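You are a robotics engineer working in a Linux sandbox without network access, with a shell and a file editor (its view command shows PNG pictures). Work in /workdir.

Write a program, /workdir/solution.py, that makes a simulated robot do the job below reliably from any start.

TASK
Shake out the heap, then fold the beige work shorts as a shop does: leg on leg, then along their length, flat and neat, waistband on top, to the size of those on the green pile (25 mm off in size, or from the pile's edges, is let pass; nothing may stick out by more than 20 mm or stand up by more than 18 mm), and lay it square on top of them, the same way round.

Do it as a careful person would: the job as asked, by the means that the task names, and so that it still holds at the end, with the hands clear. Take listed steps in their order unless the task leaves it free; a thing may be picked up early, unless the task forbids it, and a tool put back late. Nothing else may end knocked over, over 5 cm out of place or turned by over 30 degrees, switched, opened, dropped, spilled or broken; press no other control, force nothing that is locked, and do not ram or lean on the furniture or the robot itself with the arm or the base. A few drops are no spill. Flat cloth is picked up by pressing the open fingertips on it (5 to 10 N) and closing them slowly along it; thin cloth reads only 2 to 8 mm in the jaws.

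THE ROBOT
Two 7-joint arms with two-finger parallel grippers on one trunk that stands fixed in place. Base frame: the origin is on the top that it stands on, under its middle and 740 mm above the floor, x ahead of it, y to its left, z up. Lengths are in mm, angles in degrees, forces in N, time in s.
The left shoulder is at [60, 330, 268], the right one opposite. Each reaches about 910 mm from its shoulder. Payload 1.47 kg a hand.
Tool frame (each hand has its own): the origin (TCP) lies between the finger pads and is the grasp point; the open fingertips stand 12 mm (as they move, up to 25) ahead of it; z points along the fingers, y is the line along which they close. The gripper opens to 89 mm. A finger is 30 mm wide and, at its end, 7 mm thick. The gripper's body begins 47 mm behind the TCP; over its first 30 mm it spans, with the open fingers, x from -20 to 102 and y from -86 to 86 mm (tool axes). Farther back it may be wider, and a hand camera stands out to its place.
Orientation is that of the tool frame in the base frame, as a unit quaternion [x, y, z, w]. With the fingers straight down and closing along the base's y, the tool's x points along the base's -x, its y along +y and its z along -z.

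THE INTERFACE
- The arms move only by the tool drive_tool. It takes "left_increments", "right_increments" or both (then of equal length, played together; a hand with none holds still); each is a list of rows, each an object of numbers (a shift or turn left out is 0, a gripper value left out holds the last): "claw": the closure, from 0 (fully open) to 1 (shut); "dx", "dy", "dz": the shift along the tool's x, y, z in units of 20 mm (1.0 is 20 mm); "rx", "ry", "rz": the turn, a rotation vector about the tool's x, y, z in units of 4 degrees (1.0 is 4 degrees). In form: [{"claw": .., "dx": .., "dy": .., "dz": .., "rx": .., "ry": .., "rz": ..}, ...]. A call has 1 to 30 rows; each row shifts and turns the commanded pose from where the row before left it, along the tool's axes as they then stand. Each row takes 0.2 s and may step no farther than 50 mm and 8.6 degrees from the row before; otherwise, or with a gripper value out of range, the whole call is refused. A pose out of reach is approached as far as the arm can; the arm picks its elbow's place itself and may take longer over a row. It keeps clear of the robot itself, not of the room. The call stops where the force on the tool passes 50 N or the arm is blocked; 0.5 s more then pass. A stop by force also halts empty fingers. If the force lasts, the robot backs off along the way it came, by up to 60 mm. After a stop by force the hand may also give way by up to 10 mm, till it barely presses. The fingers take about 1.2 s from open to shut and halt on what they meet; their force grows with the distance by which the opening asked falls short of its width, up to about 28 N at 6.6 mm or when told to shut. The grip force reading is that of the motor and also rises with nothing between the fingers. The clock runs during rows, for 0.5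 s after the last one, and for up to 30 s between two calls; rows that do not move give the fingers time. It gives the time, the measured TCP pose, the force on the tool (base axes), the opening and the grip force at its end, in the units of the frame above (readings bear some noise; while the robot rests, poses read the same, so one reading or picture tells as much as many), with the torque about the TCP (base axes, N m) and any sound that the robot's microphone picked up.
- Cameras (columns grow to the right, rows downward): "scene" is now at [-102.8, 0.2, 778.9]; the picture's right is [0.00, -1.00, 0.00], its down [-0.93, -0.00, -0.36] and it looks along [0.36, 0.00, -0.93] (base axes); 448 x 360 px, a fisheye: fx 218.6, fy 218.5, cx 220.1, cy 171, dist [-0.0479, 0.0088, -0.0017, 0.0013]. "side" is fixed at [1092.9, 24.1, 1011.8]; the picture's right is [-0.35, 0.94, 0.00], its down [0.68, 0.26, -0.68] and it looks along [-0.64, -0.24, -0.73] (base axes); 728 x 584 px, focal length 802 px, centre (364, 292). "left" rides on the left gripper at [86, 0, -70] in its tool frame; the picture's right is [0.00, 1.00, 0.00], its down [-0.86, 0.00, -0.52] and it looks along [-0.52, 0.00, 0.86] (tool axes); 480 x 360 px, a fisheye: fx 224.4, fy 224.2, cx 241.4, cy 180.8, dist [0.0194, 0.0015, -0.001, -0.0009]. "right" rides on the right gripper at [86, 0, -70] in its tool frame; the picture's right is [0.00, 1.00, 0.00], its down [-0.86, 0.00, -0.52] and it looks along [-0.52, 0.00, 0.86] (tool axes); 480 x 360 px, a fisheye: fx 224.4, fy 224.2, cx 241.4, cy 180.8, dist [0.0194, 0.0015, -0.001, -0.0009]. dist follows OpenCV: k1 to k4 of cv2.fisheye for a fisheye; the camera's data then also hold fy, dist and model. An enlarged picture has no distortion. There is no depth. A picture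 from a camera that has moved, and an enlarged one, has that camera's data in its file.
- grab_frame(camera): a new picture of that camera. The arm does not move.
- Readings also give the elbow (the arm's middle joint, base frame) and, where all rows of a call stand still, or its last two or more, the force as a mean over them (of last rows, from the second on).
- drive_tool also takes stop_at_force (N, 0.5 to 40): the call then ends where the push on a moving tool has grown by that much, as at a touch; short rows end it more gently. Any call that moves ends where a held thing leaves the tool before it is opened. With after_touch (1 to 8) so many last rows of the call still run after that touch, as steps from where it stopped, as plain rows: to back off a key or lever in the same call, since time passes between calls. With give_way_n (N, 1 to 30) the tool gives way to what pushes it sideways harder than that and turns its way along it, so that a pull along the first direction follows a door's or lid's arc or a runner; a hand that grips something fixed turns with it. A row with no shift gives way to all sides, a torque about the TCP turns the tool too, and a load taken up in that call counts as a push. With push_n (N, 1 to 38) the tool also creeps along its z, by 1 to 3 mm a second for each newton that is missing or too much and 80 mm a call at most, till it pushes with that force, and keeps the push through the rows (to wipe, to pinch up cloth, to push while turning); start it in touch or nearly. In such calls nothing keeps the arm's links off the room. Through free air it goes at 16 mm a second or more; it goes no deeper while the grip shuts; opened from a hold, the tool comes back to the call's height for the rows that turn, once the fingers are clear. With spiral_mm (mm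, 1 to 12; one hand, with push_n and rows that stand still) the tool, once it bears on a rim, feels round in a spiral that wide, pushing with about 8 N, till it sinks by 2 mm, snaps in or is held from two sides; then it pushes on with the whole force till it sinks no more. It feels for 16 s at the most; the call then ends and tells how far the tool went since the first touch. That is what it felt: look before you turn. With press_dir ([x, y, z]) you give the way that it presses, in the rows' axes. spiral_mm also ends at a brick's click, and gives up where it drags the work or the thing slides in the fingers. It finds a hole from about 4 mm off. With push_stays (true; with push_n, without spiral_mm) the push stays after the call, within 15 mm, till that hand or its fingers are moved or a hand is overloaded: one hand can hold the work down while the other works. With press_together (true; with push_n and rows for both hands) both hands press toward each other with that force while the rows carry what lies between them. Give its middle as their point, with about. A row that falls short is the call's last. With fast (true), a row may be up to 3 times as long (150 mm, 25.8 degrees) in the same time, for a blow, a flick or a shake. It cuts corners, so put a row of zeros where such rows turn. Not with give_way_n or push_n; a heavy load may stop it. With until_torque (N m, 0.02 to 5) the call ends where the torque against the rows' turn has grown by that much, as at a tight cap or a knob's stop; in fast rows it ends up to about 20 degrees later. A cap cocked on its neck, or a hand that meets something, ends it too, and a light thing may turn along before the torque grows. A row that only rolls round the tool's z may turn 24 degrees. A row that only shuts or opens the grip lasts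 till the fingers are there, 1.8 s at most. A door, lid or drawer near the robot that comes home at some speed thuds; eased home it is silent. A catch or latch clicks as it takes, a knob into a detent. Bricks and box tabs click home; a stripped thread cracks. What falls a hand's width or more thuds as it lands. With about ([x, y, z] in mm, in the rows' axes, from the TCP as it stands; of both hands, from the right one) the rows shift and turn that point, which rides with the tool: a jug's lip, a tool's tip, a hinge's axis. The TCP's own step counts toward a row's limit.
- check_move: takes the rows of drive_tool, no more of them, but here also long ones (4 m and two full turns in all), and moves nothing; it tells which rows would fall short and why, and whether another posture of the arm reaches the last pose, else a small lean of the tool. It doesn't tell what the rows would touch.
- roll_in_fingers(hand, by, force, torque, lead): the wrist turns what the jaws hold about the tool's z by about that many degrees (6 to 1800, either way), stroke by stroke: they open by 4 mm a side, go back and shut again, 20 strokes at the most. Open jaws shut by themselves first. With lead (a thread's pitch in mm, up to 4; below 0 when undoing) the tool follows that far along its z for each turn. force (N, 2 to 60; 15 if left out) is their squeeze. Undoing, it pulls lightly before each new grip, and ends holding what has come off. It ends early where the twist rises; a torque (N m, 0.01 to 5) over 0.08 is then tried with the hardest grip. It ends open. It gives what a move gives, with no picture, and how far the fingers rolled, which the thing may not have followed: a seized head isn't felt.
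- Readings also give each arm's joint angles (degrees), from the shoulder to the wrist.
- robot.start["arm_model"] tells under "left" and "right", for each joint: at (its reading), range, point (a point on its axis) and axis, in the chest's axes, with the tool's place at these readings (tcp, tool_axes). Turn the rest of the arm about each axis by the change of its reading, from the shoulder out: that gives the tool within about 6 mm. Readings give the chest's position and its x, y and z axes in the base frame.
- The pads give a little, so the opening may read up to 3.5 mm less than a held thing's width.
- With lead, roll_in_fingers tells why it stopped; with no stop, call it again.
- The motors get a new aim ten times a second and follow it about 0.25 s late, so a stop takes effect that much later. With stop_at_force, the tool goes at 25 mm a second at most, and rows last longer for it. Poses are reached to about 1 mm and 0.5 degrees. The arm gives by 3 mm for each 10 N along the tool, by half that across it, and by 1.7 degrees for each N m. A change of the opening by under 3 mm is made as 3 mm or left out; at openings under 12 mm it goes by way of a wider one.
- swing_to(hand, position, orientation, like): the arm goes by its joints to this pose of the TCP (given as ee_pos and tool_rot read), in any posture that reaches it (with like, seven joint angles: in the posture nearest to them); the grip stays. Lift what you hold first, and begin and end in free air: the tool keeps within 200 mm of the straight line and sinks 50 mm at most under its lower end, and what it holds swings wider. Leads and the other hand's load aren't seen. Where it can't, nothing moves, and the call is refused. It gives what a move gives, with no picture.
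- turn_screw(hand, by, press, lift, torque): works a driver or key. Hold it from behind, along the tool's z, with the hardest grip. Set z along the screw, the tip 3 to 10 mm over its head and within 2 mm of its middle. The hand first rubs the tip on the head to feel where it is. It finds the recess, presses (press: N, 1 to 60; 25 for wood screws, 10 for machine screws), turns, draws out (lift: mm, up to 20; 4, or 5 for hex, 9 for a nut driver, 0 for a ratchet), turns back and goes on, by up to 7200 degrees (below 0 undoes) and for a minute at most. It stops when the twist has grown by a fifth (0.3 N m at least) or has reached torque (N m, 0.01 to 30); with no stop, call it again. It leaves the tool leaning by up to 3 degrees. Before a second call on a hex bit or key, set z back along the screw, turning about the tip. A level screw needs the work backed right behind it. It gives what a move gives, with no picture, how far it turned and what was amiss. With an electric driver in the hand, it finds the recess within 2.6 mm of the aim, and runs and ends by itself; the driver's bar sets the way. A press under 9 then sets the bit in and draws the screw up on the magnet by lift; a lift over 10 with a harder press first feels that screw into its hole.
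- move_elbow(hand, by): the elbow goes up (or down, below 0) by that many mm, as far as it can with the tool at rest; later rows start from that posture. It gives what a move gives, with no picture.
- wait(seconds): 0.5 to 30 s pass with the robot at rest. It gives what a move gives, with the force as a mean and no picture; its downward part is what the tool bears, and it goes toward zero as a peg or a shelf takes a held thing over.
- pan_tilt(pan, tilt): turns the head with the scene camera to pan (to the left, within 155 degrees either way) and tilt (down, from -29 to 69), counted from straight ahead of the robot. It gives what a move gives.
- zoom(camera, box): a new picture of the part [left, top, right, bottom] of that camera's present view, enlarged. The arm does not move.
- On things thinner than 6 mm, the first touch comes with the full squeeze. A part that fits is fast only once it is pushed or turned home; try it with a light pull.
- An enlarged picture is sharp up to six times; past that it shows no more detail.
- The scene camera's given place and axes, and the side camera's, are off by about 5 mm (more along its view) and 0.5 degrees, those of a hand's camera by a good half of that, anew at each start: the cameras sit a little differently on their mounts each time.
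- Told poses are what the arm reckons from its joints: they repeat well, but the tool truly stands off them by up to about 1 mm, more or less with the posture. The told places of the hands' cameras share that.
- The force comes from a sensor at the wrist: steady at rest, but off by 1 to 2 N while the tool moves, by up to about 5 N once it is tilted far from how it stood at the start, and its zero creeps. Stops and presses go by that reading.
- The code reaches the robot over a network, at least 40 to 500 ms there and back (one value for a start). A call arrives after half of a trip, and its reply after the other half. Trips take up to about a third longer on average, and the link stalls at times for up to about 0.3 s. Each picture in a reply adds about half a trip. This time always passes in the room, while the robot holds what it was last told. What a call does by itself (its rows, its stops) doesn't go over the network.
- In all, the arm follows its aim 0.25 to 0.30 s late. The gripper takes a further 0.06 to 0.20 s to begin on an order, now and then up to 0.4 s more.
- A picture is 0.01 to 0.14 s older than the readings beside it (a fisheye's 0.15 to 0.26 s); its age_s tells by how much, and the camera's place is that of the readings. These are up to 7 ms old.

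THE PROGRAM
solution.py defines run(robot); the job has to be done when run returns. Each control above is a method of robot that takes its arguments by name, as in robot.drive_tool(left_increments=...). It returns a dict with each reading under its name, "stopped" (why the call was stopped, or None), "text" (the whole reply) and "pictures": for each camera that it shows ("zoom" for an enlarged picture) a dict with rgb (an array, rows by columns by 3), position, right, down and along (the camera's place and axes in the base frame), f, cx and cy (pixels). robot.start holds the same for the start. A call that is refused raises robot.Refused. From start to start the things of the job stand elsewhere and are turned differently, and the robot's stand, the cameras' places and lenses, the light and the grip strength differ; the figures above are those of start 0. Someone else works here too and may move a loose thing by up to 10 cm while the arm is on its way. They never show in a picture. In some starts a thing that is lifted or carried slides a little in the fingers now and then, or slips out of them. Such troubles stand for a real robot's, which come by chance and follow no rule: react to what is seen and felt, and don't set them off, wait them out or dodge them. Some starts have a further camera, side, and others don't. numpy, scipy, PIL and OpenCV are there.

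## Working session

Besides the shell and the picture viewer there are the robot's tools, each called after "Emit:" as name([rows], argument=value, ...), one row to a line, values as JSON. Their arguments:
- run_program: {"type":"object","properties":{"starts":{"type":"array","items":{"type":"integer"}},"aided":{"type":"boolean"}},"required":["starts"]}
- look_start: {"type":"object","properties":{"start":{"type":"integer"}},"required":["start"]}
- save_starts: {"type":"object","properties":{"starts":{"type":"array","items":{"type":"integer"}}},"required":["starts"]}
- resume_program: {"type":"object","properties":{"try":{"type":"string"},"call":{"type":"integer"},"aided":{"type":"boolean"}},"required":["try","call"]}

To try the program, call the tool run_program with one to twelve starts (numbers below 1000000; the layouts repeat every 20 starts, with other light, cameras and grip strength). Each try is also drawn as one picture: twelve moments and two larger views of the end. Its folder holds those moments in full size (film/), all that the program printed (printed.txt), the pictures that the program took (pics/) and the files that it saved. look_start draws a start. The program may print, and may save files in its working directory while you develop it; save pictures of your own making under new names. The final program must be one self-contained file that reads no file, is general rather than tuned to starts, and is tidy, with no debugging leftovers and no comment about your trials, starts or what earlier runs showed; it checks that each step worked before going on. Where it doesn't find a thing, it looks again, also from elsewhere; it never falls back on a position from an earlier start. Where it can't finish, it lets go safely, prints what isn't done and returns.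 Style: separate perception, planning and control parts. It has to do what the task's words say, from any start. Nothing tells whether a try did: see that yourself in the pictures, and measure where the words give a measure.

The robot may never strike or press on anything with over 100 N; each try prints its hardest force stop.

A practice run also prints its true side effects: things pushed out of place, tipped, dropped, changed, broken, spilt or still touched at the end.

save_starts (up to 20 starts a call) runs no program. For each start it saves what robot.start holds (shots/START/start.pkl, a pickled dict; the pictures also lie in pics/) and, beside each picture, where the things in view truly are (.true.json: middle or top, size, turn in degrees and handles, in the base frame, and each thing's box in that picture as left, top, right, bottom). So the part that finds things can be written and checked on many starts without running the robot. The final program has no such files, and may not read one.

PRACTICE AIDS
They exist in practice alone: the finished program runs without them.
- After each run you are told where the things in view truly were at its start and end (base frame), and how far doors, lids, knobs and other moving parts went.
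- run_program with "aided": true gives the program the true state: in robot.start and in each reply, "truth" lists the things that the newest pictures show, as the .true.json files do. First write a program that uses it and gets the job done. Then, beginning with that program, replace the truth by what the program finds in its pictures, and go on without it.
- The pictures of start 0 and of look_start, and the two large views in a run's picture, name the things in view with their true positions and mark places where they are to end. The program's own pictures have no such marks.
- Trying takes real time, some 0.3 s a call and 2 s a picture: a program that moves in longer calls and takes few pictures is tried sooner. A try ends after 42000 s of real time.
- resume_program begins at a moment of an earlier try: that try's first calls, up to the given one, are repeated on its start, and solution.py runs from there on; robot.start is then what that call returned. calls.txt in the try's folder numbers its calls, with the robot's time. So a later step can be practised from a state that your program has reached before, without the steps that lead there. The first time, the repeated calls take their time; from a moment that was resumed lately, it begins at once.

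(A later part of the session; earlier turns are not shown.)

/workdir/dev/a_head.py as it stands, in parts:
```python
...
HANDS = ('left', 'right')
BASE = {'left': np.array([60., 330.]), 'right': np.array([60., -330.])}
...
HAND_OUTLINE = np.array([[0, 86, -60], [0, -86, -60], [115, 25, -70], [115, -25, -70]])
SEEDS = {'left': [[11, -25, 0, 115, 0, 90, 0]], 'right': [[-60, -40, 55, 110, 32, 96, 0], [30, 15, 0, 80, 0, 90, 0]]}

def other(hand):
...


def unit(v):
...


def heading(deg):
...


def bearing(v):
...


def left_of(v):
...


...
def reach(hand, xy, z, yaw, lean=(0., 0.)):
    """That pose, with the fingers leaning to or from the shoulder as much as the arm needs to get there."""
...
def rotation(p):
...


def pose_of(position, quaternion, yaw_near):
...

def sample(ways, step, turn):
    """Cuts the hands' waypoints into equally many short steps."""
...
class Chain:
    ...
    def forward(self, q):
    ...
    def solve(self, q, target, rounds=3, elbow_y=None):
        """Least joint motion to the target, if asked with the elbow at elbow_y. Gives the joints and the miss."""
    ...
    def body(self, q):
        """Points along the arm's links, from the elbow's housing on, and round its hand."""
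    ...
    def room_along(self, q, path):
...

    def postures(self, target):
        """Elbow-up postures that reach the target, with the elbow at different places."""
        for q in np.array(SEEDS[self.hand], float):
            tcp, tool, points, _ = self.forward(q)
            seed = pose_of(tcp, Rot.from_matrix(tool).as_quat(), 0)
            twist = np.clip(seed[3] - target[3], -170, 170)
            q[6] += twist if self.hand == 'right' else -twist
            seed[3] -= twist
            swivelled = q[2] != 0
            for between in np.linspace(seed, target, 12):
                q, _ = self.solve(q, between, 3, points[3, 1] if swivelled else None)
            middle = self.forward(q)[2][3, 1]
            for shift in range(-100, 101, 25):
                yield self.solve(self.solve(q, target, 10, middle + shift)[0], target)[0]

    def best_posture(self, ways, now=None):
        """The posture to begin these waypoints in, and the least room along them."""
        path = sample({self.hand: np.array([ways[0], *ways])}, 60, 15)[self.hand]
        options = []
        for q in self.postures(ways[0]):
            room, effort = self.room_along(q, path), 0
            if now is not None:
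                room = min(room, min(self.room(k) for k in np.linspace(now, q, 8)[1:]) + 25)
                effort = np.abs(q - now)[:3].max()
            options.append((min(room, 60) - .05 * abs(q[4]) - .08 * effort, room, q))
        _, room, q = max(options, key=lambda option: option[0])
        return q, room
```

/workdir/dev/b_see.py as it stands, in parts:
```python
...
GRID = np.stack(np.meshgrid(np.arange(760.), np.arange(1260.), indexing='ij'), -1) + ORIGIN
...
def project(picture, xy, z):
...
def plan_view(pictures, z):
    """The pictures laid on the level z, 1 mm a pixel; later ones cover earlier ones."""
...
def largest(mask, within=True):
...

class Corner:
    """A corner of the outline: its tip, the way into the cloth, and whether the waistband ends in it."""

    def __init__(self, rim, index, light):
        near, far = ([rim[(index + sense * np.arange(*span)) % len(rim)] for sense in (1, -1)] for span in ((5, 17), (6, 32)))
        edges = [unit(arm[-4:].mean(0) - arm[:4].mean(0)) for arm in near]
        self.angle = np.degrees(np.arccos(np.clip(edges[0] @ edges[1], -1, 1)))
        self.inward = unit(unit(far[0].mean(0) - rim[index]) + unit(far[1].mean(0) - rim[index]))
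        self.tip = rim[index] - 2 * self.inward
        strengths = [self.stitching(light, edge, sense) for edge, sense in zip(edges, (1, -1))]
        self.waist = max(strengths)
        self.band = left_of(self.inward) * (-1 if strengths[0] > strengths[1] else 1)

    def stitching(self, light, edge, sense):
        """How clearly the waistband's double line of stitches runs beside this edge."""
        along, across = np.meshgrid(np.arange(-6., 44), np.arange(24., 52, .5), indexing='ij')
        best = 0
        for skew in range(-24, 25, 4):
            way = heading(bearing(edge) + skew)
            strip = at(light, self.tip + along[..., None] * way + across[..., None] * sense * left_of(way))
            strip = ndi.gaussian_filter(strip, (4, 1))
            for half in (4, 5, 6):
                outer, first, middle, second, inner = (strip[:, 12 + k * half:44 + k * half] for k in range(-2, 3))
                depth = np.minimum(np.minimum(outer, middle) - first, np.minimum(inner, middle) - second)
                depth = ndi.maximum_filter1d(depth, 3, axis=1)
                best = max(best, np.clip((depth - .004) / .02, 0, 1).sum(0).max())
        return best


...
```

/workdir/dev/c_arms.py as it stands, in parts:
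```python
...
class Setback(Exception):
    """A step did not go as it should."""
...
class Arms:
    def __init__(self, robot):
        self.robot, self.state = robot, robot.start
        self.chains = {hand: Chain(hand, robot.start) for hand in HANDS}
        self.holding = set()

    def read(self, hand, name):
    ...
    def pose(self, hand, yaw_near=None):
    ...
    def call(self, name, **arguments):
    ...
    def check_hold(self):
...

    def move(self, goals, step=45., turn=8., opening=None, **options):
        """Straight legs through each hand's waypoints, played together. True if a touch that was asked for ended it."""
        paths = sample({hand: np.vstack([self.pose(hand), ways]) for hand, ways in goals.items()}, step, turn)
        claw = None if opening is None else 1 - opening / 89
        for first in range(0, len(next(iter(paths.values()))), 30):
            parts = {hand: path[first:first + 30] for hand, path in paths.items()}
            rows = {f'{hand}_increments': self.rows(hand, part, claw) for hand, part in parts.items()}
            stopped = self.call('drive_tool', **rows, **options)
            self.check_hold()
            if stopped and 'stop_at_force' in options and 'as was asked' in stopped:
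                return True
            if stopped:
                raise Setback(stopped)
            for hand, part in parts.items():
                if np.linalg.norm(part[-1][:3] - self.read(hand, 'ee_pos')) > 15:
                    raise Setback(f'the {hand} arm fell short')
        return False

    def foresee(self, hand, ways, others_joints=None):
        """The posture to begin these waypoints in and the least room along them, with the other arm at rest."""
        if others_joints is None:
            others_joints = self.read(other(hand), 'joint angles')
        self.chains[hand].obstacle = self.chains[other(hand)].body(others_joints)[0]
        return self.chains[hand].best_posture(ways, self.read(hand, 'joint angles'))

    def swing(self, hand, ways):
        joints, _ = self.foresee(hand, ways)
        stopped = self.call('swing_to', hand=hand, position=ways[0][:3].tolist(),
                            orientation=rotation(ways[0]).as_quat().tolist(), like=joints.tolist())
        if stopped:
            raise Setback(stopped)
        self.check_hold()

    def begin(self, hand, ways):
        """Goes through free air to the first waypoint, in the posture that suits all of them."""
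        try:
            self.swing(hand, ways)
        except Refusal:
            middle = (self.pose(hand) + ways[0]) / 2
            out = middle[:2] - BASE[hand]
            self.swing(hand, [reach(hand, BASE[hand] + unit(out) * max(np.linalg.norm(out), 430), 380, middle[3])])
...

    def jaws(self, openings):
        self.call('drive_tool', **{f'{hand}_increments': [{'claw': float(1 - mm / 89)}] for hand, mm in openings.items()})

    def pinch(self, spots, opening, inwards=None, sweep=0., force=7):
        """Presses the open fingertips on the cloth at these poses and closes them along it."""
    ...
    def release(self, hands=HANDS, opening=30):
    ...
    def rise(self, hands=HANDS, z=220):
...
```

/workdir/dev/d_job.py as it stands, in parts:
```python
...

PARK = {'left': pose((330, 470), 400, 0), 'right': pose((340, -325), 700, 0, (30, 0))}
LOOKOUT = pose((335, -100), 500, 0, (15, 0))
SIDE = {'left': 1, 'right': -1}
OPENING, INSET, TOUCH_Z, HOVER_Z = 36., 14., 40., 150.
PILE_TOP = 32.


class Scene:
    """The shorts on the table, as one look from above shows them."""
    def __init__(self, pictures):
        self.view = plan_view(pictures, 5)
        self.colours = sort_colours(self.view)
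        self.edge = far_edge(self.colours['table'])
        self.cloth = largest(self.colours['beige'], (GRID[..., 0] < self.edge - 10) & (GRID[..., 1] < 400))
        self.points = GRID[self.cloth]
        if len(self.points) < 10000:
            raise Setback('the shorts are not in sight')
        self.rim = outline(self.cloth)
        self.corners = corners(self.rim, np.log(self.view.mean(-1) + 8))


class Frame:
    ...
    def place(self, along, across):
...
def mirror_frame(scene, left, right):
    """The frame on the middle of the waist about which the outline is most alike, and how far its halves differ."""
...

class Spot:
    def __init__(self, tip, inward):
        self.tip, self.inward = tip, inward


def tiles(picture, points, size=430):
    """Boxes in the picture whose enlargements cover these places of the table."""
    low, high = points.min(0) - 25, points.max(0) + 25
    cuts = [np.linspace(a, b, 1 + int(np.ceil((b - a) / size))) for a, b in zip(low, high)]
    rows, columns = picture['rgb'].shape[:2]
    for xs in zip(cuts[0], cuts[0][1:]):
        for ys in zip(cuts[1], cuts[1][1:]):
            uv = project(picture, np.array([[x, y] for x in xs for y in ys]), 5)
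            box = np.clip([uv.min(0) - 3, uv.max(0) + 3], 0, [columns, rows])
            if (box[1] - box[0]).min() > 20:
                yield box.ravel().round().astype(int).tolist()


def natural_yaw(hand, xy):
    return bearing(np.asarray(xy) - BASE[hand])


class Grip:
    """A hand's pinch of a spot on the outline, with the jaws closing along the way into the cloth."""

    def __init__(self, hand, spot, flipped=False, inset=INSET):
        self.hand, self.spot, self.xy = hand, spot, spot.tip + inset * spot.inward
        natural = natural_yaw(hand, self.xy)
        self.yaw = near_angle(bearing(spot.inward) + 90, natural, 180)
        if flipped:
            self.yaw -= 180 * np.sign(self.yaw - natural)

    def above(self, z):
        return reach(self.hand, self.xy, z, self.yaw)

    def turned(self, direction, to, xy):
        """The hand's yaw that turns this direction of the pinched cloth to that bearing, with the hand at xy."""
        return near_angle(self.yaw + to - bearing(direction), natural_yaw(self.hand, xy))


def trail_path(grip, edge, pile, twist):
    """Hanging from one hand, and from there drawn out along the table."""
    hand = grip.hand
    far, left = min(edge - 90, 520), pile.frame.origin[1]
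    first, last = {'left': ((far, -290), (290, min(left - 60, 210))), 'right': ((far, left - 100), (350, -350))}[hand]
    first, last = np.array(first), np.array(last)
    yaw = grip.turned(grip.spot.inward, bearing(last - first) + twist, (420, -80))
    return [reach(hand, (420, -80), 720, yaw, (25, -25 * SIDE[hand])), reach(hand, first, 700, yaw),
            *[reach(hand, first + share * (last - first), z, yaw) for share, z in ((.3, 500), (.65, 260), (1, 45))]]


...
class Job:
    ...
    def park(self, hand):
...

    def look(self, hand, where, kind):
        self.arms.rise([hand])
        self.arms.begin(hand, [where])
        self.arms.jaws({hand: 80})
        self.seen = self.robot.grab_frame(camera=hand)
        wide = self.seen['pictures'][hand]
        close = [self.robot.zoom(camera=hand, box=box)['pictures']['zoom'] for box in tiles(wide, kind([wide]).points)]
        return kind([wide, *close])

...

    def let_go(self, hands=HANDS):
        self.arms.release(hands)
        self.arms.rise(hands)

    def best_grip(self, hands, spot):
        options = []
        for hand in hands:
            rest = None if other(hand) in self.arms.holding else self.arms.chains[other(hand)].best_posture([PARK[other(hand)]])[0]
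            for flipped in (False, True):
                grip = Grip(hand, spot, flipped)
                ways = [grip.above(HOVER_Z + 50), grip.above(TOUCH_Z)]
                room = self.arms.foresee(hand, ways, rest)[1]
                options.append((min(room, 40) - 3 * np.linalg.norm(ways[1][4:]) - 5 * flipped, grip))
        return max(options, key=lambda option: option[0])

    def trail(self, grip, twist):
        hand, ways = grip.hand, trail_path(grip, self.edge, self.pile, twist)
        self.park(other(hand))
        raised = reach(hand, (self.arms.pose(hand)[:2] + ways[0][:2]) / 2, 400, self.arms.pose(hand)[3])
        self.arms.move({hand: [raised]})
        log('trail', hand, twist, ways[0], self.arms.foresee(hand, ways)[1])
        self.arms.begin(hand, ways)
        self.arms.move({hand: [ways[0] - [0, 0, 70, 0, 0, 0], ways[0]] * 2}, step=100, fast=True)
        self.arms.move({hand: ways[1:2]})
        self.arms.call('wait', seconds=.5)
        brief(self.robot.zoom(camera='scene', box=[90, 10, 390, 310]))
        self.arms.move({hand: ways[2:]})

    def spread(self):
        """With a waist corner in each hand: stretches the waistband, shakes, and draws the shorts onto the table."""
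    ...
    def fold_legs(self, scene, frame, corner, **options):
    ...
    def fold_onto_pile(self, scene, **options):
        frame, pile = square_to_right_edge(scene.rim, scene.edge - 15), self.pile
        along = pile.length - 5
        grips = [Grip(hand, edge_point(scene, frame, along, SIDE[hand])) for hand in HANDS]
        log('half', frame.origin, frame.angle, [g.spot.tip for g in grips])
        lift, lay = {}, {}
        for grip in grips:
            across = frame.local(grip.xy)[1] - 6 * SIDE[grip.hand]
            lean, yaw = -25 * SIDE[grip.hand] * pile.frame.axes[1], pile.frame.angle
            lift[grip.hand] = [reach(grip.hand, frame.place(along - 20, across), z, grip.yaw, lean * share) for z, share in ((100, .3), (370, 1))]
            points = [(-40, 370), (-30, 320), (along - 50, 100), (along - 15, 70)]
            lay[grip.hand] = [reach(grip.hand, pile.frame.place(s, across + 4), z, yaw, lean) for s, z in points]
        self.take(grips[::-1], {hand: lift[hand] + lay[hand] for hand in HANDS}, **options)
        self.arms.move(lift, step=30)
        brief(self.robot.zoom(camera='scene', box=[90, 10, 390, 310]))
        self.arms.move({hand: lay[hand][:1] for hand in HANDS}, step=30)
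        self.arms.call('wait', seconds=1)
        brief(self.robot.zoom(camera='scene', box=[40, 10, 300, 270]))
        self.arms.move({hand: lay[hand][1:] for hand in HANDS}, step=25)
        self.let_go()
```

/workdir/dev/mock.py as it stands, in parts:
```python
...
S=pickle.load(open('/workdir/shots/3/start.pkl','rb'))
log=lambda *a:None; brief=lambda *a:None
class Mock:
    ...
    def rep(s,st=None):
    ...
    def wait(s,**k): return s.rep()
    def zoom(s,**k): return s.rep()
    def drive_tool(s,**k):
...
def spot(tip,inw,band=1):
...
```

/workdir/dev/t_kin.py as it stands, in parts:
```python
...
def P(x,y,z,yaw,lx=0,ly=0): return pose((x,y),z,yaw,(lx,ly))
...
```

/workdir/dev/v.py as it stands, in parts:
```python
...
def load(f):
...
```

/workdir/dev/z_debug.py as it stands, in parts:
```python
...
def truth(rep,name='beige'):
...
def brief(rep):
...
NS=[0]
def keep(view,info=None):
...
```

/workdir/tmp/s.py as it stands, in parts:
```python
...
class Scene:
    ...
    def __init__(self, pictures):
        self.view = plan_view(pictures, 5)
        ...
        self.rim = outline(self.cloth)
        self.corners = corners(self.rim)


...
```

View /workdir/tmp/m.png

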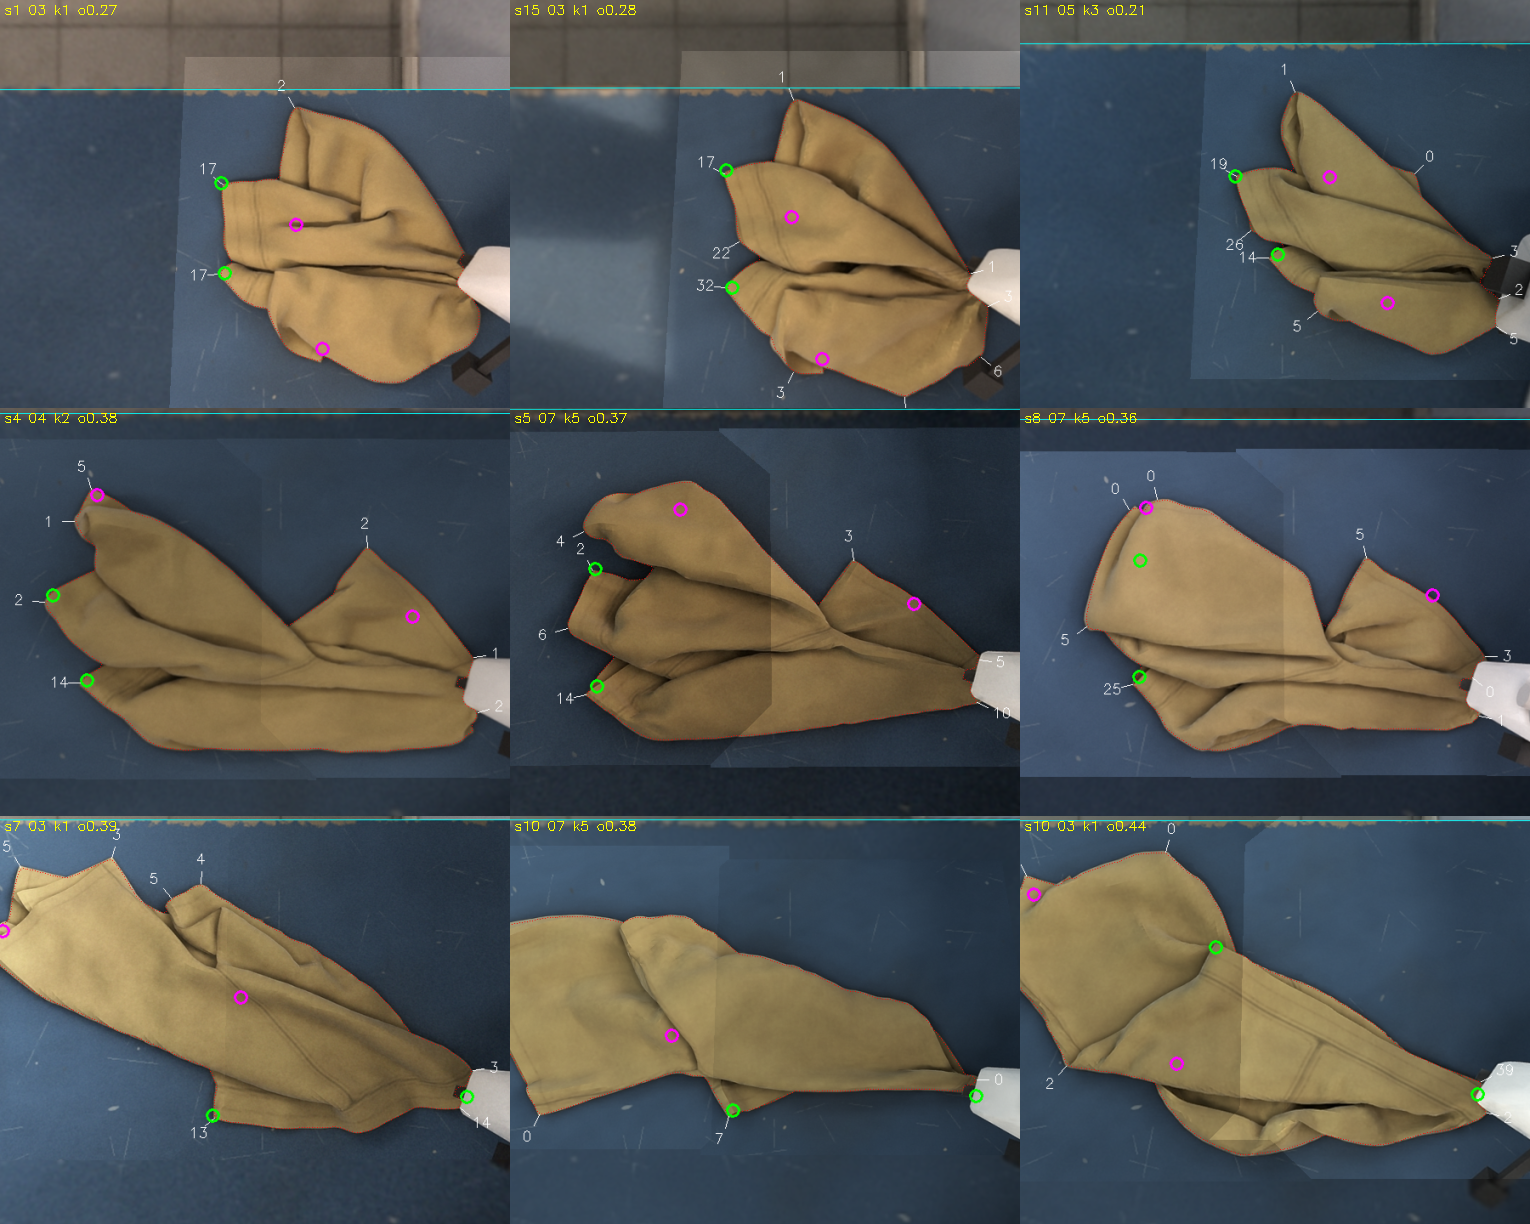

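```bash
cd /workdir; ls runs/016_start10/film; tail -12 runs/016_start10/log.txt | cut -c1-200; python3 -c "
import cv2
im=cv2.imread('runs/016_start10/film.png'); print(im.shape); cv2.imwrite('tmp/m.png',im[im.shape[0]*3//5:])"; cat > tmp/k1.py <<'E'
exec(open('/workdir/dev/t_kin.py').read())
L=CH['left']; R=CH['right']
acts={'pinch':[reach('left',(220,-270),z,-70) for z in (150,38)],
 'trail':[reach('left',(420,-80),720,0,(25,-25)),reach('left',(500,-260),700,0),reach('left',(280,190),50,0)]}
def gap(w):
    q=L.best_posture(w)[0]; g=1e9
    for p in sample({'left':np.array([w[0],*w])},60,15)['left']:
        q,_=L.solve(q,p); g=min(g,cdist(np.vstack(L.body(q)),np.vstack(R.body(qr))).min())
    return round(g)
for p in [P(500,-330,450,0),P(340,-325,700,0,30,0),P(250,-335,950,0,110,0),P(200,-335,1000,0,120,0),P(220,-335,850,0,70,0),P(150,-335,1080,0,150,0),P(230,-335,750,0,30,0)]:
    qr,room=R.best_posture([p])
    print(p,qr,'room %.0f'%room,'elbow',R.forward(qr)[2][3],{k:gap(w) for k,w in acts.items()})
E
python3 tmp/k1.py
```

```text
00_0s.png
01_15s.png
02_34s.png
03_53s.png
04_72s.png
05_89s.png
06_103s.png
07_126s.png
08_157s.png
09_188s.png
10_221s.png
11_264s.png
t=238.2 r=1884 drive L[422, 126, 559, -110, 6, -3] F[ 0.8 -0.3 -1.2] w3.9 g26 m183 R[420, -156, 561, -70, 4, 2] F[ 0.4 -0.1 -1. ] w1.6 g26 m105 
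t=242.9 r=1913 drive L[419, 206, 560, -110, 2, -1] F[ 0.6 -1.6 -1.4] w3.9 g26 m189 R[420, -155, 560, -70, 4, 3] F[ 0.2  1.8 -1.1] w1.6 g26 m105 stopped in row 9 (left hand): the force on the tool chan
span 355.0
t=244.4 r=1921 drive L[420, 162, 560, -110, 5, -2] F[ 0.4 -0.9 -1.3] w3.9 g26 m186 R[420, -193, 560, -70, 3, 1] F[-0.1  0.9 -1.2] w1.6 g26 m105 
t=246.6 r=1934 drive L[421, 162, 560, -110, 4, -2] F[ 0.4 -1.2 -1.2] w3.9 g26 m186 R[420, -192, 560, -70, 3, 1] F[ 0.   0.9 -1.5] w1.6 g25 m105 
t=248.0 r=1942 swing L[421, 162, 560, -110, 5, -2] F[ 0.6 -1.  -1.5] w3.9 g26 m186 R[420, -192, 560, -70, 3, 1] F[ 0.1  0.8 -1.6] w1.6 g26 m105 
t=249.7 r=1951 swing L[421, 162, 560, -110, 5, -2] F[ 0.  -0.9 -1.1] w3.9 g26 m186 R[420, -192, 560, -70, 3, 1] F[ 0.1  0.9 -1.1] w1.6 g26 m105 
   own [[344, -200, 61], [373, 230, 77], [419, 153, 538], [418, -185, 525]] neck [406.0, 7.0, 524.0] open 0.12 top 546.0
t=257.4 r=1999 drive L[498, 162, 69, -110, 1, 0] F[ 2.1 -0.7 -0.6] w3.9 g26 m156 R[499, -192, 69, -70, 0, 0] F[ 1.7  0.8 -0.5] w2.0 g26 m86 
t=260.6 r=2029 drive L[214, 161, 45, -110, -8, 8] F[ 1.4 -1.4  0.1] w3.5 g26 m90 R[214, -193, 42, -70, -12, -11] F[0.7 2.  0.6] w2.0 g26 m105 
t=262.3 r=2043 drive L[214, 161, 45, -110, -8, 8] F[ 0.7  0.7 -0.1] w30.0 g0 m88 R[214, -192, 43, -70, -12, -11] F[-0.3  0.   0. ] w29.6 g0 m105 
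t=264.1 r=2052 drive L[213, 161, 220, -110, -8, 8] F[ 0.4  0.3 -0.1] w29.6 g0 m174 R[214, -193, 221, -70, -12, -11] F[ 0.1 -0.4 -0.3] w30.0 g0 m105 
(1000, 1280, 3)
[ 500. -330.  450.    0.    0.    0.] [-65.  -6.  61.  83.   5. 100.  -4.] room 54 elbow [ 100. -308.  562.] {'pinch': 103, 'trail': 109}
[ 340. -325.  700.    0.   30.    0.] [-23. -23.   9.  60.  11. 112.  -7.] room 59 elbow [   3. -297.  558.] {'pinch': 103, 'trail': 73}
[ 250. -335.  950.    0.  110.    0.] [-19. -51.   2.  93.  32.  31. -21.] room 49 elbow [-124. -265.  493.] {'pinch': 103, 'trail': 251}
[ 200. -335. 1000.    0.  120.    0.] [-19. -50.   2.  87.  37.  26. -24.] room 49 elbow [-119. -265.  497.] {'pinch': 103, 'trail': 307}
[ 220. -335.  850.    0.   70.    0.] [-10. -43.  -2.  66.  11.  87.  -6.] room 49 elbow [ -99. -303.  518.] {'pinch': 103, 'trail': 252}
[ 150. -335. 1080.    0.  150.    0.] [-44. -42.   6.  71. 111.  16. -75.] room 49 elbow [ -49. -216.  521.] {'pinch': 103, 'trail': 319}
[ 230. -335.  750.    0.   30.    0.] [ 30.  -7.  -1.  13. -25. 144.   6.] room -163 elbow [  76. -322.  565.] {'pinch': 103, 'trail': 167}
```

View /workdir/tmp/m.png

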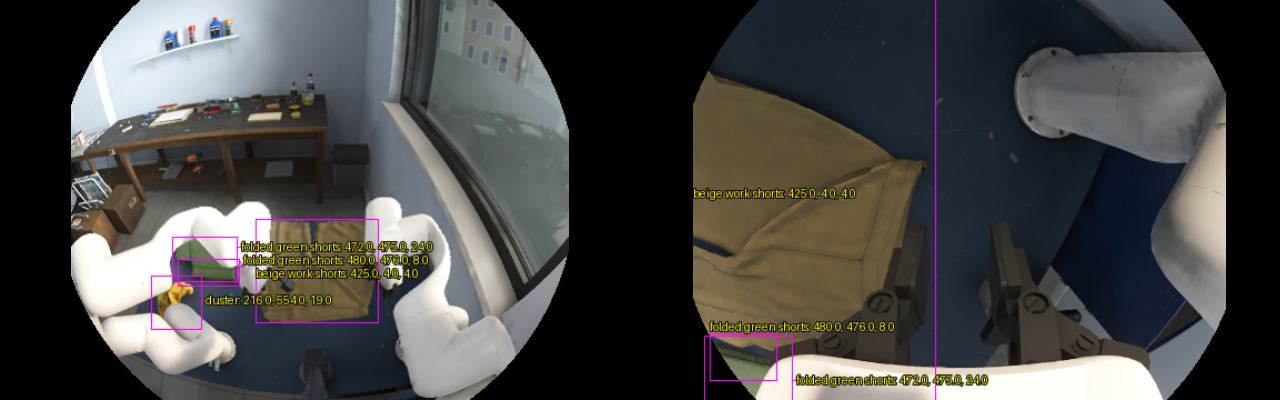

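```bash
cd /workdir; python3 - <<'E'
import json,numpy as np
c=json.load(open('start0/pics/000_side.json')); A=np.array([c['right'],c['down'],c['along']]); P=np.array(c['position'])
ray=lambda u,v: np.array([(u-c['cx'])/c['f'],(v-c['cy'])/c['f'],1])@A
r=ray(331,175); f=P-r*P[2]/r[2]; print('foot',f)
for uv in ((330,62),(580,112),(560,0),(555,45)):
    r=ray(*uv); print(uv,P+r*(f[0]-P[0])/r[0])
s=open('dev/a_head.py').read()
s=s.replace("SEEDS = {'left': [[11, -25, 0, 115, 0, 90, 0]], 'right': [[-60, -40, 55, 110, 32, 96, 0], [30, 15, 0, 80, 0, 90, 0]]}",
"SEEDS = {'left': [11, -25, 0, 115, 0, 90, 0], 'right': [-60, -40, 55, 110, 32, 96, 0], 'stretched': [30, 15, 0, 80, 0, 90, 0]}")
i=s.index("    def postures("); j=s.index("    def best_posture(")
s=s[:i]+'''    def postures(self, target, seed):
        """Elbow-up postures that reach the target, with the elbow at different places."""
        q = np.array(SEEDS[seed], float)
        tcp, tool, points, _ = self.forward(q)
        first = pose_of(tcp, Rot.from_matrix(tool).as_quat(), 0)
        twist = np.clip(first[3] - target[3], -170, 170)
        q[6] += twist if self.hand == 'right' else -twist
        first[3] -= twist
        for between in np.linspace(first, target, 12):
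            q, _ = self.solve(q, between, 3, points[3, 1] if seed == 'right' else None)
        middle = self.forward(q)[2][3, 1]
        return [self.solve(self.solve(q, target, 10, middle + shift)[0], target)[0] for shift in range(-100, 101, 25)]

'''+s[j:]
s=s.replace("for q in self.postures(ways[0]):","far_across = self.hand == 'right' and max(way[1] for way in ways) > 200 and min(way[0] for way in ways[:2]) > 380\n        for q in self.postures(ways[0], 'stretched' if stretched else self.hand):").replace("def best_posture(self, ways, now=None):","def best_posture(self, ways, now=None, stretched=False):")
s=s.replace("        far_across = self.hand == 'right' and max(way[1] for way in ways) > 200 and min(way[0] for way in ways[:2]) > 380\n","")
open('dev/a_head.py','w').write(s)

s=open('dev/b_see.py').read()
i=s.index('class Corner')
s=s[:i]+'''class Spot:
    """A place on the outline, and the way from it into the cloth."""

    def __init__(self, tip, inward):
        self.tip, self.inward = tip, inward


class Corner(Spot):
    def __init__(self, rim, index):
        near, far = ([rim[(index + sense * np.arange(*span)) % len(rim)] for sense in (1, -1)] for span in ((5, 17), (6, 32)))
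        self.edges = [unit(arm[-4:].mean(0) - arm[:4].mean(0)) for arm in near]
        self.angle = np.degrees(np.arccos(np.clip(self.edges[0] @ self.edges[1], -1, 1)))
        inward = unit(unit(far[0].mean(0) - rim[index]) + unit(far[1].mean(0) - rim[index]))
        super().__init__(rim[index] - 2 * inward, inward)
        self.waist, self.band = 0., left_of(inward)

    def examine(self, picture):
        """Finds out from an enlargement whether the waistband ends here, and on which side it runs."""
        light = np.log(picture['rgb'].mean(-1, dtype=np.float32) + 8)
        strengths = [self.stitching(picture, light, edge, sense) for edge, sense in zip(self.edges, (1, -1))]
        self.waist = max(strengths)
        self.band = left_of(self.inward) * (-1 if strengths[0] > strengths[1] else 1)

    def stitching(self, picture, light, edge, sense):
        """Over how many mm the waistband's double line of stitches runs beside this edge."""
        along, across = np.meshgrid(np.arange(-6., 44), np.arange(24., 52, .5), indexing='ij')
        best = 0
        for skew in range(-24, 25, 4):
            way = heading(bearing(edge) + skew)
            uv = project(picture, self.tip + along[..., None] * way + across[..., None] * sense * left_of(way), 5)
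            strip = ndi.gaussian_filter(ndi.map_coordinates(light, [uv[..., 1], uv[..., 0]], order=1), (3, 1))
            for half in (4, 5, 6):
                outer, first, middle, second, inner = (strip[:, 12 + k * half:44 + k * half] for k in range(-2, 3))
                depth = np.minimum(np.minimum(outer, middle) - first, np.minimum(inner, middle) - second)
                depth = ndi.maximum_filter1d(depth, 3, axis=1)
                best = max(best, np.clip((depth - .004) / .02, 0, 1).sum(0).max())
        return best


def corners(rim):
    ahead, behind = unit(np.roll(rim, -18, 0) - rim), unit(rim - np.roll(rim, 18, 0))
    bend = np.degrees(np.arctan2(np.sum(left_of(behind) * ahead, 1), np.sum(ahead * behind, 1)))
    peaks = (bend > 35) & (bend == ndi.maximum_filter1d(bend, 41, mode='wrap'))
    return [Corner(rim, i) for i in np.flatnonzero(peaks)]


def box_round(picture, middle, radius):
    """The box in the picture that holds this much of the table round a place."""
    uv = project(picture, middle + radius * np.array([[1., 1], [1, -1], [-1, 1], [-1, -1]]), 5)
    rows, columns = picture['rgb'].shape[:2]
    low = np.clip(uv.min(0), 0, [columns - 30, rows - 30])
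    return np.r_[low, np.clip(uv.max(0), low + 30, [columns, rows])].round().astype(int).tolist()
'''
open('dev/b_see.py','w').write(s)

s=open('dev/c_arms.py').read()
i=s.index("    def move("); j=s.index("    def jaws(")
s=s[:i]+'''    def move(self, goals, step=45., turn=8., opening=None, **options):
        """Straight legs through each hand's waypoints, played together. True if a touch that was asked for ended it."""
        paths = sample({hand: np.vstack([self.pose(hand), ways]) for hand, ways in goals.items()}, step, turn)
        claw = None if opening is None else 1 - opening / 89
        for first in range(0, len(next(iter(paths.values()))), 30):
            parts = {hand: path[first:first + 30] for hand, path in paths.items()}
            for hand, part in parts.items():
                self.make_room(hand, part)
            rows = {f'{hand}_increments': self.rows(hand, part, claw) for hand, part in parts.items()}
            stopped = self.call('drive_tool', **rows, **options)
            self.check_hold()
            if stopped and 'stop_at_force' in options and 'as was asked' in stopped:
                return True
            if stopped:
                raise Setback(stopped)
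            for hand, part in parts.items():
                if np.linalg.norm(part[-1][:3] - self.read(hand, 'ee_pos')) > 15:
                    raise Setback(f'the {hand} arm fell short')
        return False

    def make_room(self, hand, path):
        """Takes another posture first if the present one would run into something along this path."""
        chain, joints = self.chains[hand], self.read(hand, 'joint angles')
        chain.obstacle = None
        room = chain.room_along(joints, sample({hand: np.array([self.pose(hand), *path])}, 45, 10)[hand])
        if room < min(15, chain.room(joints) - 5):
            ways = [self.pose(hand), *path]
            better = chain.best_posture(ways, joints, hand in self.stretched)[1]
            log('make_room', hand, room, better)
            if max(room, better) < -10:
                raise Setback(f'the {hand} arm has no room for its move')
            if better > room + 10:
                self.swing(hand, ways)

    def foresee(self, hand, ways, others_joints=None):
        """The posture to begin these waypoints in and the least room along them, with the other arm at rest."""
        if others_joints is None:
            others_joints = self.read(other(hand), 'joint angles')
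        self.chains[hand].obstacle = self.chains[other(hand)].body(others_joints)[0]
        return self.chains[hand].best_posture(ways, self.read(hand, 'joint angles'), hand in self.stretched)

    def swing(self, hand, ways):
        self.chains[hand].obstacle = None
        joints, _ = self.chains[hand].best_posture(ways, self.read(hand, 'joint angles'), hand in self.stretched)
        stopped = self.call('swing_to', hand=hand, position=ways[0][:3].tolist(),
                            orientation=rotation(ways[0]).as_quat().tolist(), like=joints.tolist())
        if stopped:
            raise Setback(stopped)
        self.check_hold()

    def begin(self, hand, ways):
        """Goes through free air to the first waypoint, in the posture that suits all of them."""
        try:
            self.swing(hand, ways)
        except Refusal:
            log('refused', hand, ways[0])
            middle = (self.pose(hand) + ways[0]) / 2
            out = middle[:2] - BASE[hand]
            self.swing(hand, [reach(hand, BASE[hand] + unit(out) * max(np.linalg.norm(out), 430), 380, middle[3])])
            try:
                self.swing(hand, ways)
            except Refusal:
                self.move({hand: ways[:1]})

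'''+s[j:]
s=s.replace("self.holding = set()","self.holding, self.stretched = set(), set()")
open('dev/c_arms.py','w').write(s)

s=open('dev/d_job.py').read()
s=s.replace("'right': pose((340, -325), 700, 0, (30, 0))","'right': pose((250, -335), 850, 0, (70, 0))")
s=s.replace("OPENING, INSET, TOUCH_Z, HOVER_Z = 36., 14., 40., 150.","OPENING, INSET, TOUCH_Z, HOVER_Z = 32., 11., 40., 180.")
s=s.replace("corners(self.rim, np.log(self.view.mean(-1) + 8))","corners(self.rim)")
i=s.index("class Spot"); j=s.index("def tiles"); s=s[:i]+s[j:]
s=s.replace('''    def turned(self''','''    def watching(self):
        """The pose in which the hand's camera is straight above the spot."""
        above = self.above(HOVER_Z)
        return reach(self.hand, self.spot.tip - rotation(above).apply(CAMERA)[:2], HOVER_Z, self.yaw)

    def turned(self''').replace("PILE_TOP = 32.","PILE_TOP = 32.\nCAMERA = (86, 0, -70)")
s=s.replace("((far, -290), (290,","((far, -270), (290,")
i=s.index("    def look("); j=s.index("    def let_go(")
s=s[:i]+'''    def enlarge(self, hand, box):
        return self.robot.zoom(camera=hand, box=box)['pictures']['zoom']

    def look(self, hand, where, kind):
        self.arms.rise([hand])
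        self.arms.begin(hand, [where])
        self.arms.jaws({hand: 80})
        self.seen = self.robot.grab_frame(camera=hand)
        wide = self.seen['pictures'][hand]
        return kind([wide] + [self.enlarge(hand, box) for box in tiles(wide, kind([wide]).points)]), wide

    def survey(self):
        hand = 'left' if 'right' in self.arms.holding else 'right'
        self.park(other(hand))
        scene, wide = self.look(hand, LOOKOUT, Scene)
        self.edge = self.edge or scene.edge
        held = [self.arms.pose(hand)[:2] for hand in self.arms.holding]
        scene.corners = [corner for corner in scene.corners if corner.tip[0] < self.edge - 5
                         and all(np.linalg.norm(corner.tip - xy) > 150 for xy in held)]
        for corner in scene.corners:
            corner.picture = self.enlarge(hand, box_round(wide, corner.tip + 30 * corner.inward, 65))
            corner.examine(corner.picture)
        return scene

    def find_pile(self, near):
        self.pile, _ = self.look('left', pose(near - [110, 0], 480, 0, (15, 0)), Pile)

    def confirm(self, grip):
        """Looks at the spot from straight above, and moves the grip to where the spot is now."""
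        wide = self.robot.grab_frame(camera=grip.hand)['pictures'][grip.hand]
        scene = Scene([wide, self.enlarge(grip.hand, box_round(wide, grip.spot.tip, 70))])
        places = scene.rim
        if isinstance(grip.spot, Corner):
            places = np.array([[0, 0]] + [c.tip for c in scene.corners if c.inward @ grip.spot.inward > .7])
        shift = min(places - grip.spot.tip, key=np.linalg.norm)
        log('confirm', grip.hand, grip.spot.tip, shift)
        if np.linalg.norm(shift) > 25:
            raise Setback('the shorts are not where they were')
        grip.xy = grip.xy + shift

    def take(self, grips, later=None, **options):
        for grip in grips:
            ways = [grip.watching(), grip.above(90), grip.above(TOUCH_Z), *(later or {}).get(grip.hand, [])]
            self.arms.begin(grip.hand, ways)
        self.arms.jaws({grip.hand: 70 for grip in grips})
        for grip in grips:
            self.confirm(grip)
        self.arms.move({grip.hand: [grip.above(90)] for grip in grips}, opening=OPENING)
        self.arms.pinch({grip.hand: grip.above(TOUCH_Z) for grip in grips}, OPENING,
                        {grip.hand: grip.spot.inward for grip in grips}, **options)
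        self.grips.update({grip.hand: grip for grip in grips})

'''+s[j:]
s=s.replace("ways = [grip.above(HOVER_Z + 50), grip.above(TOUCH_Z)]","ways = [grip.watching(), grip.above(90), grip.above(TOUCH_Z)]").replace("3 * np.linalg.norm(ways[1][4:])","3 * np.linalg.norm(ways[-1][4:])")
s=s.replace('''        log('trail', hand, twist, ways[0], self.arms.foresee(hand, ways)[1])
        self.arms.begin(hand, ways)
''','''        log('trail', hand, twist, ways[0])
        self.arms.begin(hand, [raised, *ways])
        self.arms.move({hand: ways[:1]})
''')
s=s.replace("        self.take(grips[::-1], {hand: lift[hand] + lay[hand]","        self.arms.stretched = {'right'}\n        self.take(grips[::-1], {hand: lift[hand] + lay[hand]")
s=s.replace('''        self.arms.release(hands)
        self.arms.rise(hands)
''','''        self.arms.release(hands)
        self.arms.rise(hands)
        self.arms.stretched = set()
''')
s=s.replace("        self.arms.call('wait', seconds=.5)\n        brief(self.robot.zoom(camera='scene', box=[90, 10, 390, 310]))\n","        self.arms.call('wait', seconds=.5)\n        brief(self.robot.grab_frame(camera='scene'))\n")
open('dev/d_job.py','w').write(s)
E
cat > dev/x_exp.py <<'E'

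def snap(job,tag):
    sc=job.survey(); t=brief(job.seen); keep(sc.view,dict(t=t,V=tag,edge=job.edge,green=truth(job.seen,'green'),corners=[dict(c.__dict__) for c in sc.corners]))
    own=np.array(t['own_corners'])
    for c in sc.corners: d=np.linalg.norm(own[:,:2]-c.tip,axis=1); c.d=d[2:].min(); c.lab='hhAB'[d.argmin()] if d.min()<26 else '-'
    log('VIEW',NS[0],tag,['%s%s w%.0f a%.0f'%(c.lab,c.tip.round(),c.waist,c.angle) for c in sc.corners if c.waist>6 or c.lab in 'AB']); return sc
def finish(job,robot):
    a=job.arms; p=job.pile; job.park('right')
    a.begin('left',[pose(p.points.mean(0)-[110,0],480,0,(15,0))]); a.jaws({'left':80}); rep=robot.grab_frame(camera='left'); w=rep['pictures']['left']
    keep(plan_view([w]+[robot.zoom(camera='left',box=b)['pictures']['zoom'] for b in tiles(w,p.points)],45),dict(t=brief(rep),V='end')); log(truth(rep))
def run(robot):
    job=Job(robot); a=job.arms; robot.pan_tilt(pan=0,tilt=40)
    V=int(truth(robot.start)['centre'][0])%12; log('V',V)
    sc=snap(job,'heap'); job.find_pile(GRID[largest(sc.colours['green'])].mean(0)); p=job.pile
    keep(p.view,dict(t=None,green=truth(job.seen,'green'))); log('pile',p.frame.origin,p.frame.angle,p.length,p.width,truth(job.seen,'green'))
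    twists=[[180,0,150,30,210,-30],[0,180,-30,210,30,150]][V%2]*2; flat=None; bad=[]; n=0
    for k in range(7):
        try:
            if k: sc=snap(job,'k%d'%k)
            cs=[c for c in sc.corners if c.tip[1]>-410 and all(np.linalg.norm(c.tip-b)>20 for b in bad)]
            cs.sort(key=lambda c:c.d+(50 if k==0 and c.lab!='B' else 0))
            if a.holding:
                h=list(a.holding)[0]; far=[c for c in cs if c.d<24]
                if far:
                    bad.append(far[0].tip); r,g=job.best_grip([other(h)],far[0]); log('second',r,g.xy,g.yaw); job.take([g]); job.spread(); bad=[]; continue
                n+=1; job.trail(job.grips[h],twists[n]); continue
            pairs=[(c,d) for c in cs for d in cs if max(c.d,d.d)<28 and c.tip[1]>d.tip[1] and 200<np.linalg.norm(c.tip-d.tip)<400]
            if pairs:
                l,r=pairs[0]; fr,miss=mirror_frame(sc,l.tip,r.tip); w=np.linalg.norm(l.tip-r.tip); log('pair',l.tip,r.tip,w,fr.origin,fr.angle,miss)
                if w>335 and miss<25 and abs(fr.angle)<15 and fr.origin[0]<290: flat=(fr,r); break
                bad.append(l.tip); job.take([Grip('right',r),Grip('left',l)]); job.spread(); bad=[]; continue
            bad.append(cs[0].tip); r,g=job.best_grip(HANDS,cs[0]); log('first',g.hand,r,g.xy,g.yaw,bearing(g.spot.inward),bearing(g.spot.band)); job.park(other(g.hand)); job.take([g]); job.trail(g,twists[n]); bad=[]
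        except Setback as e:
            log('SETBACK',e); job.let_go()
    if flat:
        try:
            log('F1',V//2%2); job.fold_legs(sc,*flat,sweep=10*(V//2%2)); sc=snap(job,'F1')
            log('F2',V%2); job.fold_onto_pile(sc,sweep=10*(V%2))
        except Setback as e:
            log('SETBACK',e); job.let_go()
        finish(job,robot)
E
dev/mk.sh; sed -i 's/    def zoom(s,\*\*k): return s.rep()/    def zoom(s,**k): return s.rep()\n    def grab_frame(s,**k): return s.rep()/; s/^log=lambda \*a:None/log=lambda *a:(print("   ",*a) if a[0] in ("make_room","refused") else None)/' dev/mock.py; time python3 tmp/k2.py
```

```text
foot [-7.08722134e+01 -4.86293852e+02  1.13686838e-13]
(330, 62) [ -70.87221338 -479.93641627  254.67653477]
(580, 112) [-70.87221338 -38.41967414 256.47445055]
(560, 0) [ -70.87221338 -103.72367877  437.52011639]
(555, 45) [-70.87221338 -98.50484402 364.82869639]
== 576 (366, 461)
left -75.00000000000003 40.0
take L 81 R 49 gap 132 miss 0
    make_room left -22.965119766409458 95.96328912004223
trail180 L 77 R 49 gap 138 miss 0
trail90 L 39 R 49 gap 218 miss 0
trail0 L 65 R 49 gap 218 miss 0
take2 L 94 R 105 gap 124 miss 0
    make_room left 13.179623835965074 68.83859228546075
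spread L 92 R (17, [410.0, -189.0, 570.0], [-69, 18, 117, 62, -21, 120, -72]) gap 122 miss 0
203.78881623837282 -15
F1 L 115 R 105 gap 46 miss 0
F2 L 115 R 61 gap 30 miss 0
== 677 (486, 466)
left -75.0 40.0
take L 115 R 49 gap 205 miss 0
trail180 L 74 R 49 gap 186 miss 0
trail90 L 41 R 49 gap 230 miss 0
trail0 L 48 R 49 gap 231 miss 0
take2 L 95 R 105 gap 126 miss 0
    make_room left 7.995212105363237 70.48626864729228
spread L 95 R 31 gap 122 miss 0
204.92457601494414 -16.23125962826009
F1 L 115 R 96 gap 51 miss 0
F2 L 116 R (21, [621.0, 345.0, 70.0], [58, 87, -32, 29, 105, 24, -22]) gap 54 miss 0
== 670 (474, 388)
right -75.0 30.29452457084551
take L 148 R 30 gap 380 miss 0
trail180 L 148 R 39 gap 321 miss 0
    make_room right 3.155180639962907 3.1551485821538563
trail90 L 148 R (3, [350.0, -350.0, 45.0], [-62, -23, 67, 163, 40, 33, 77]) gap 277 miss 0
trail0 L 148 R (18, [354.0, -335.0, 84.0], [-55, -33, 60, 160, 41, 46, 78]) gap 242 miss 0
take2 L 177 R 49 gap 132 miss 0
    make_room right -41.132122011641 -41.13207781980435
spread SETBACK the right arm has no room for its move L 172 R 49 gap 58 miss 0
238.09873201225594 -64.62512642374543
F1 L 74 R 51 gap (-93, [[191.0, -175.0, 180.0], [555.0, -332.0, 180.0]]) miss 0
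F2 L 142 R 54 gap 54 miss 0
== 580 (372, 500)
left -75.00000000000001 40.0
take L 55 R 49 gap 63 miss 0
trail180 L 68 R 49 gap 91 miss 0
trail90 L 36 R 49 gap 220 miss 0
trail0 L 58 R 49 gap 220 miss 0
take2 L 94 R 105 gap 124 miss 0
    make_room left 14.045542076082796 69.15396799142843
spread L 92 R (17, [410.0, -189.0, 570.0], [-69, 18, 117, 62, -21, 120, -72]) gap 122 miss 0
203.78881623837282 -15
F1 L 115 R 105 gap 47 miss 0
F2 L 113 R 44 gap 41 miss 0
real	0m18.341s
user	0m18.133s
sys	0m0.169s
```

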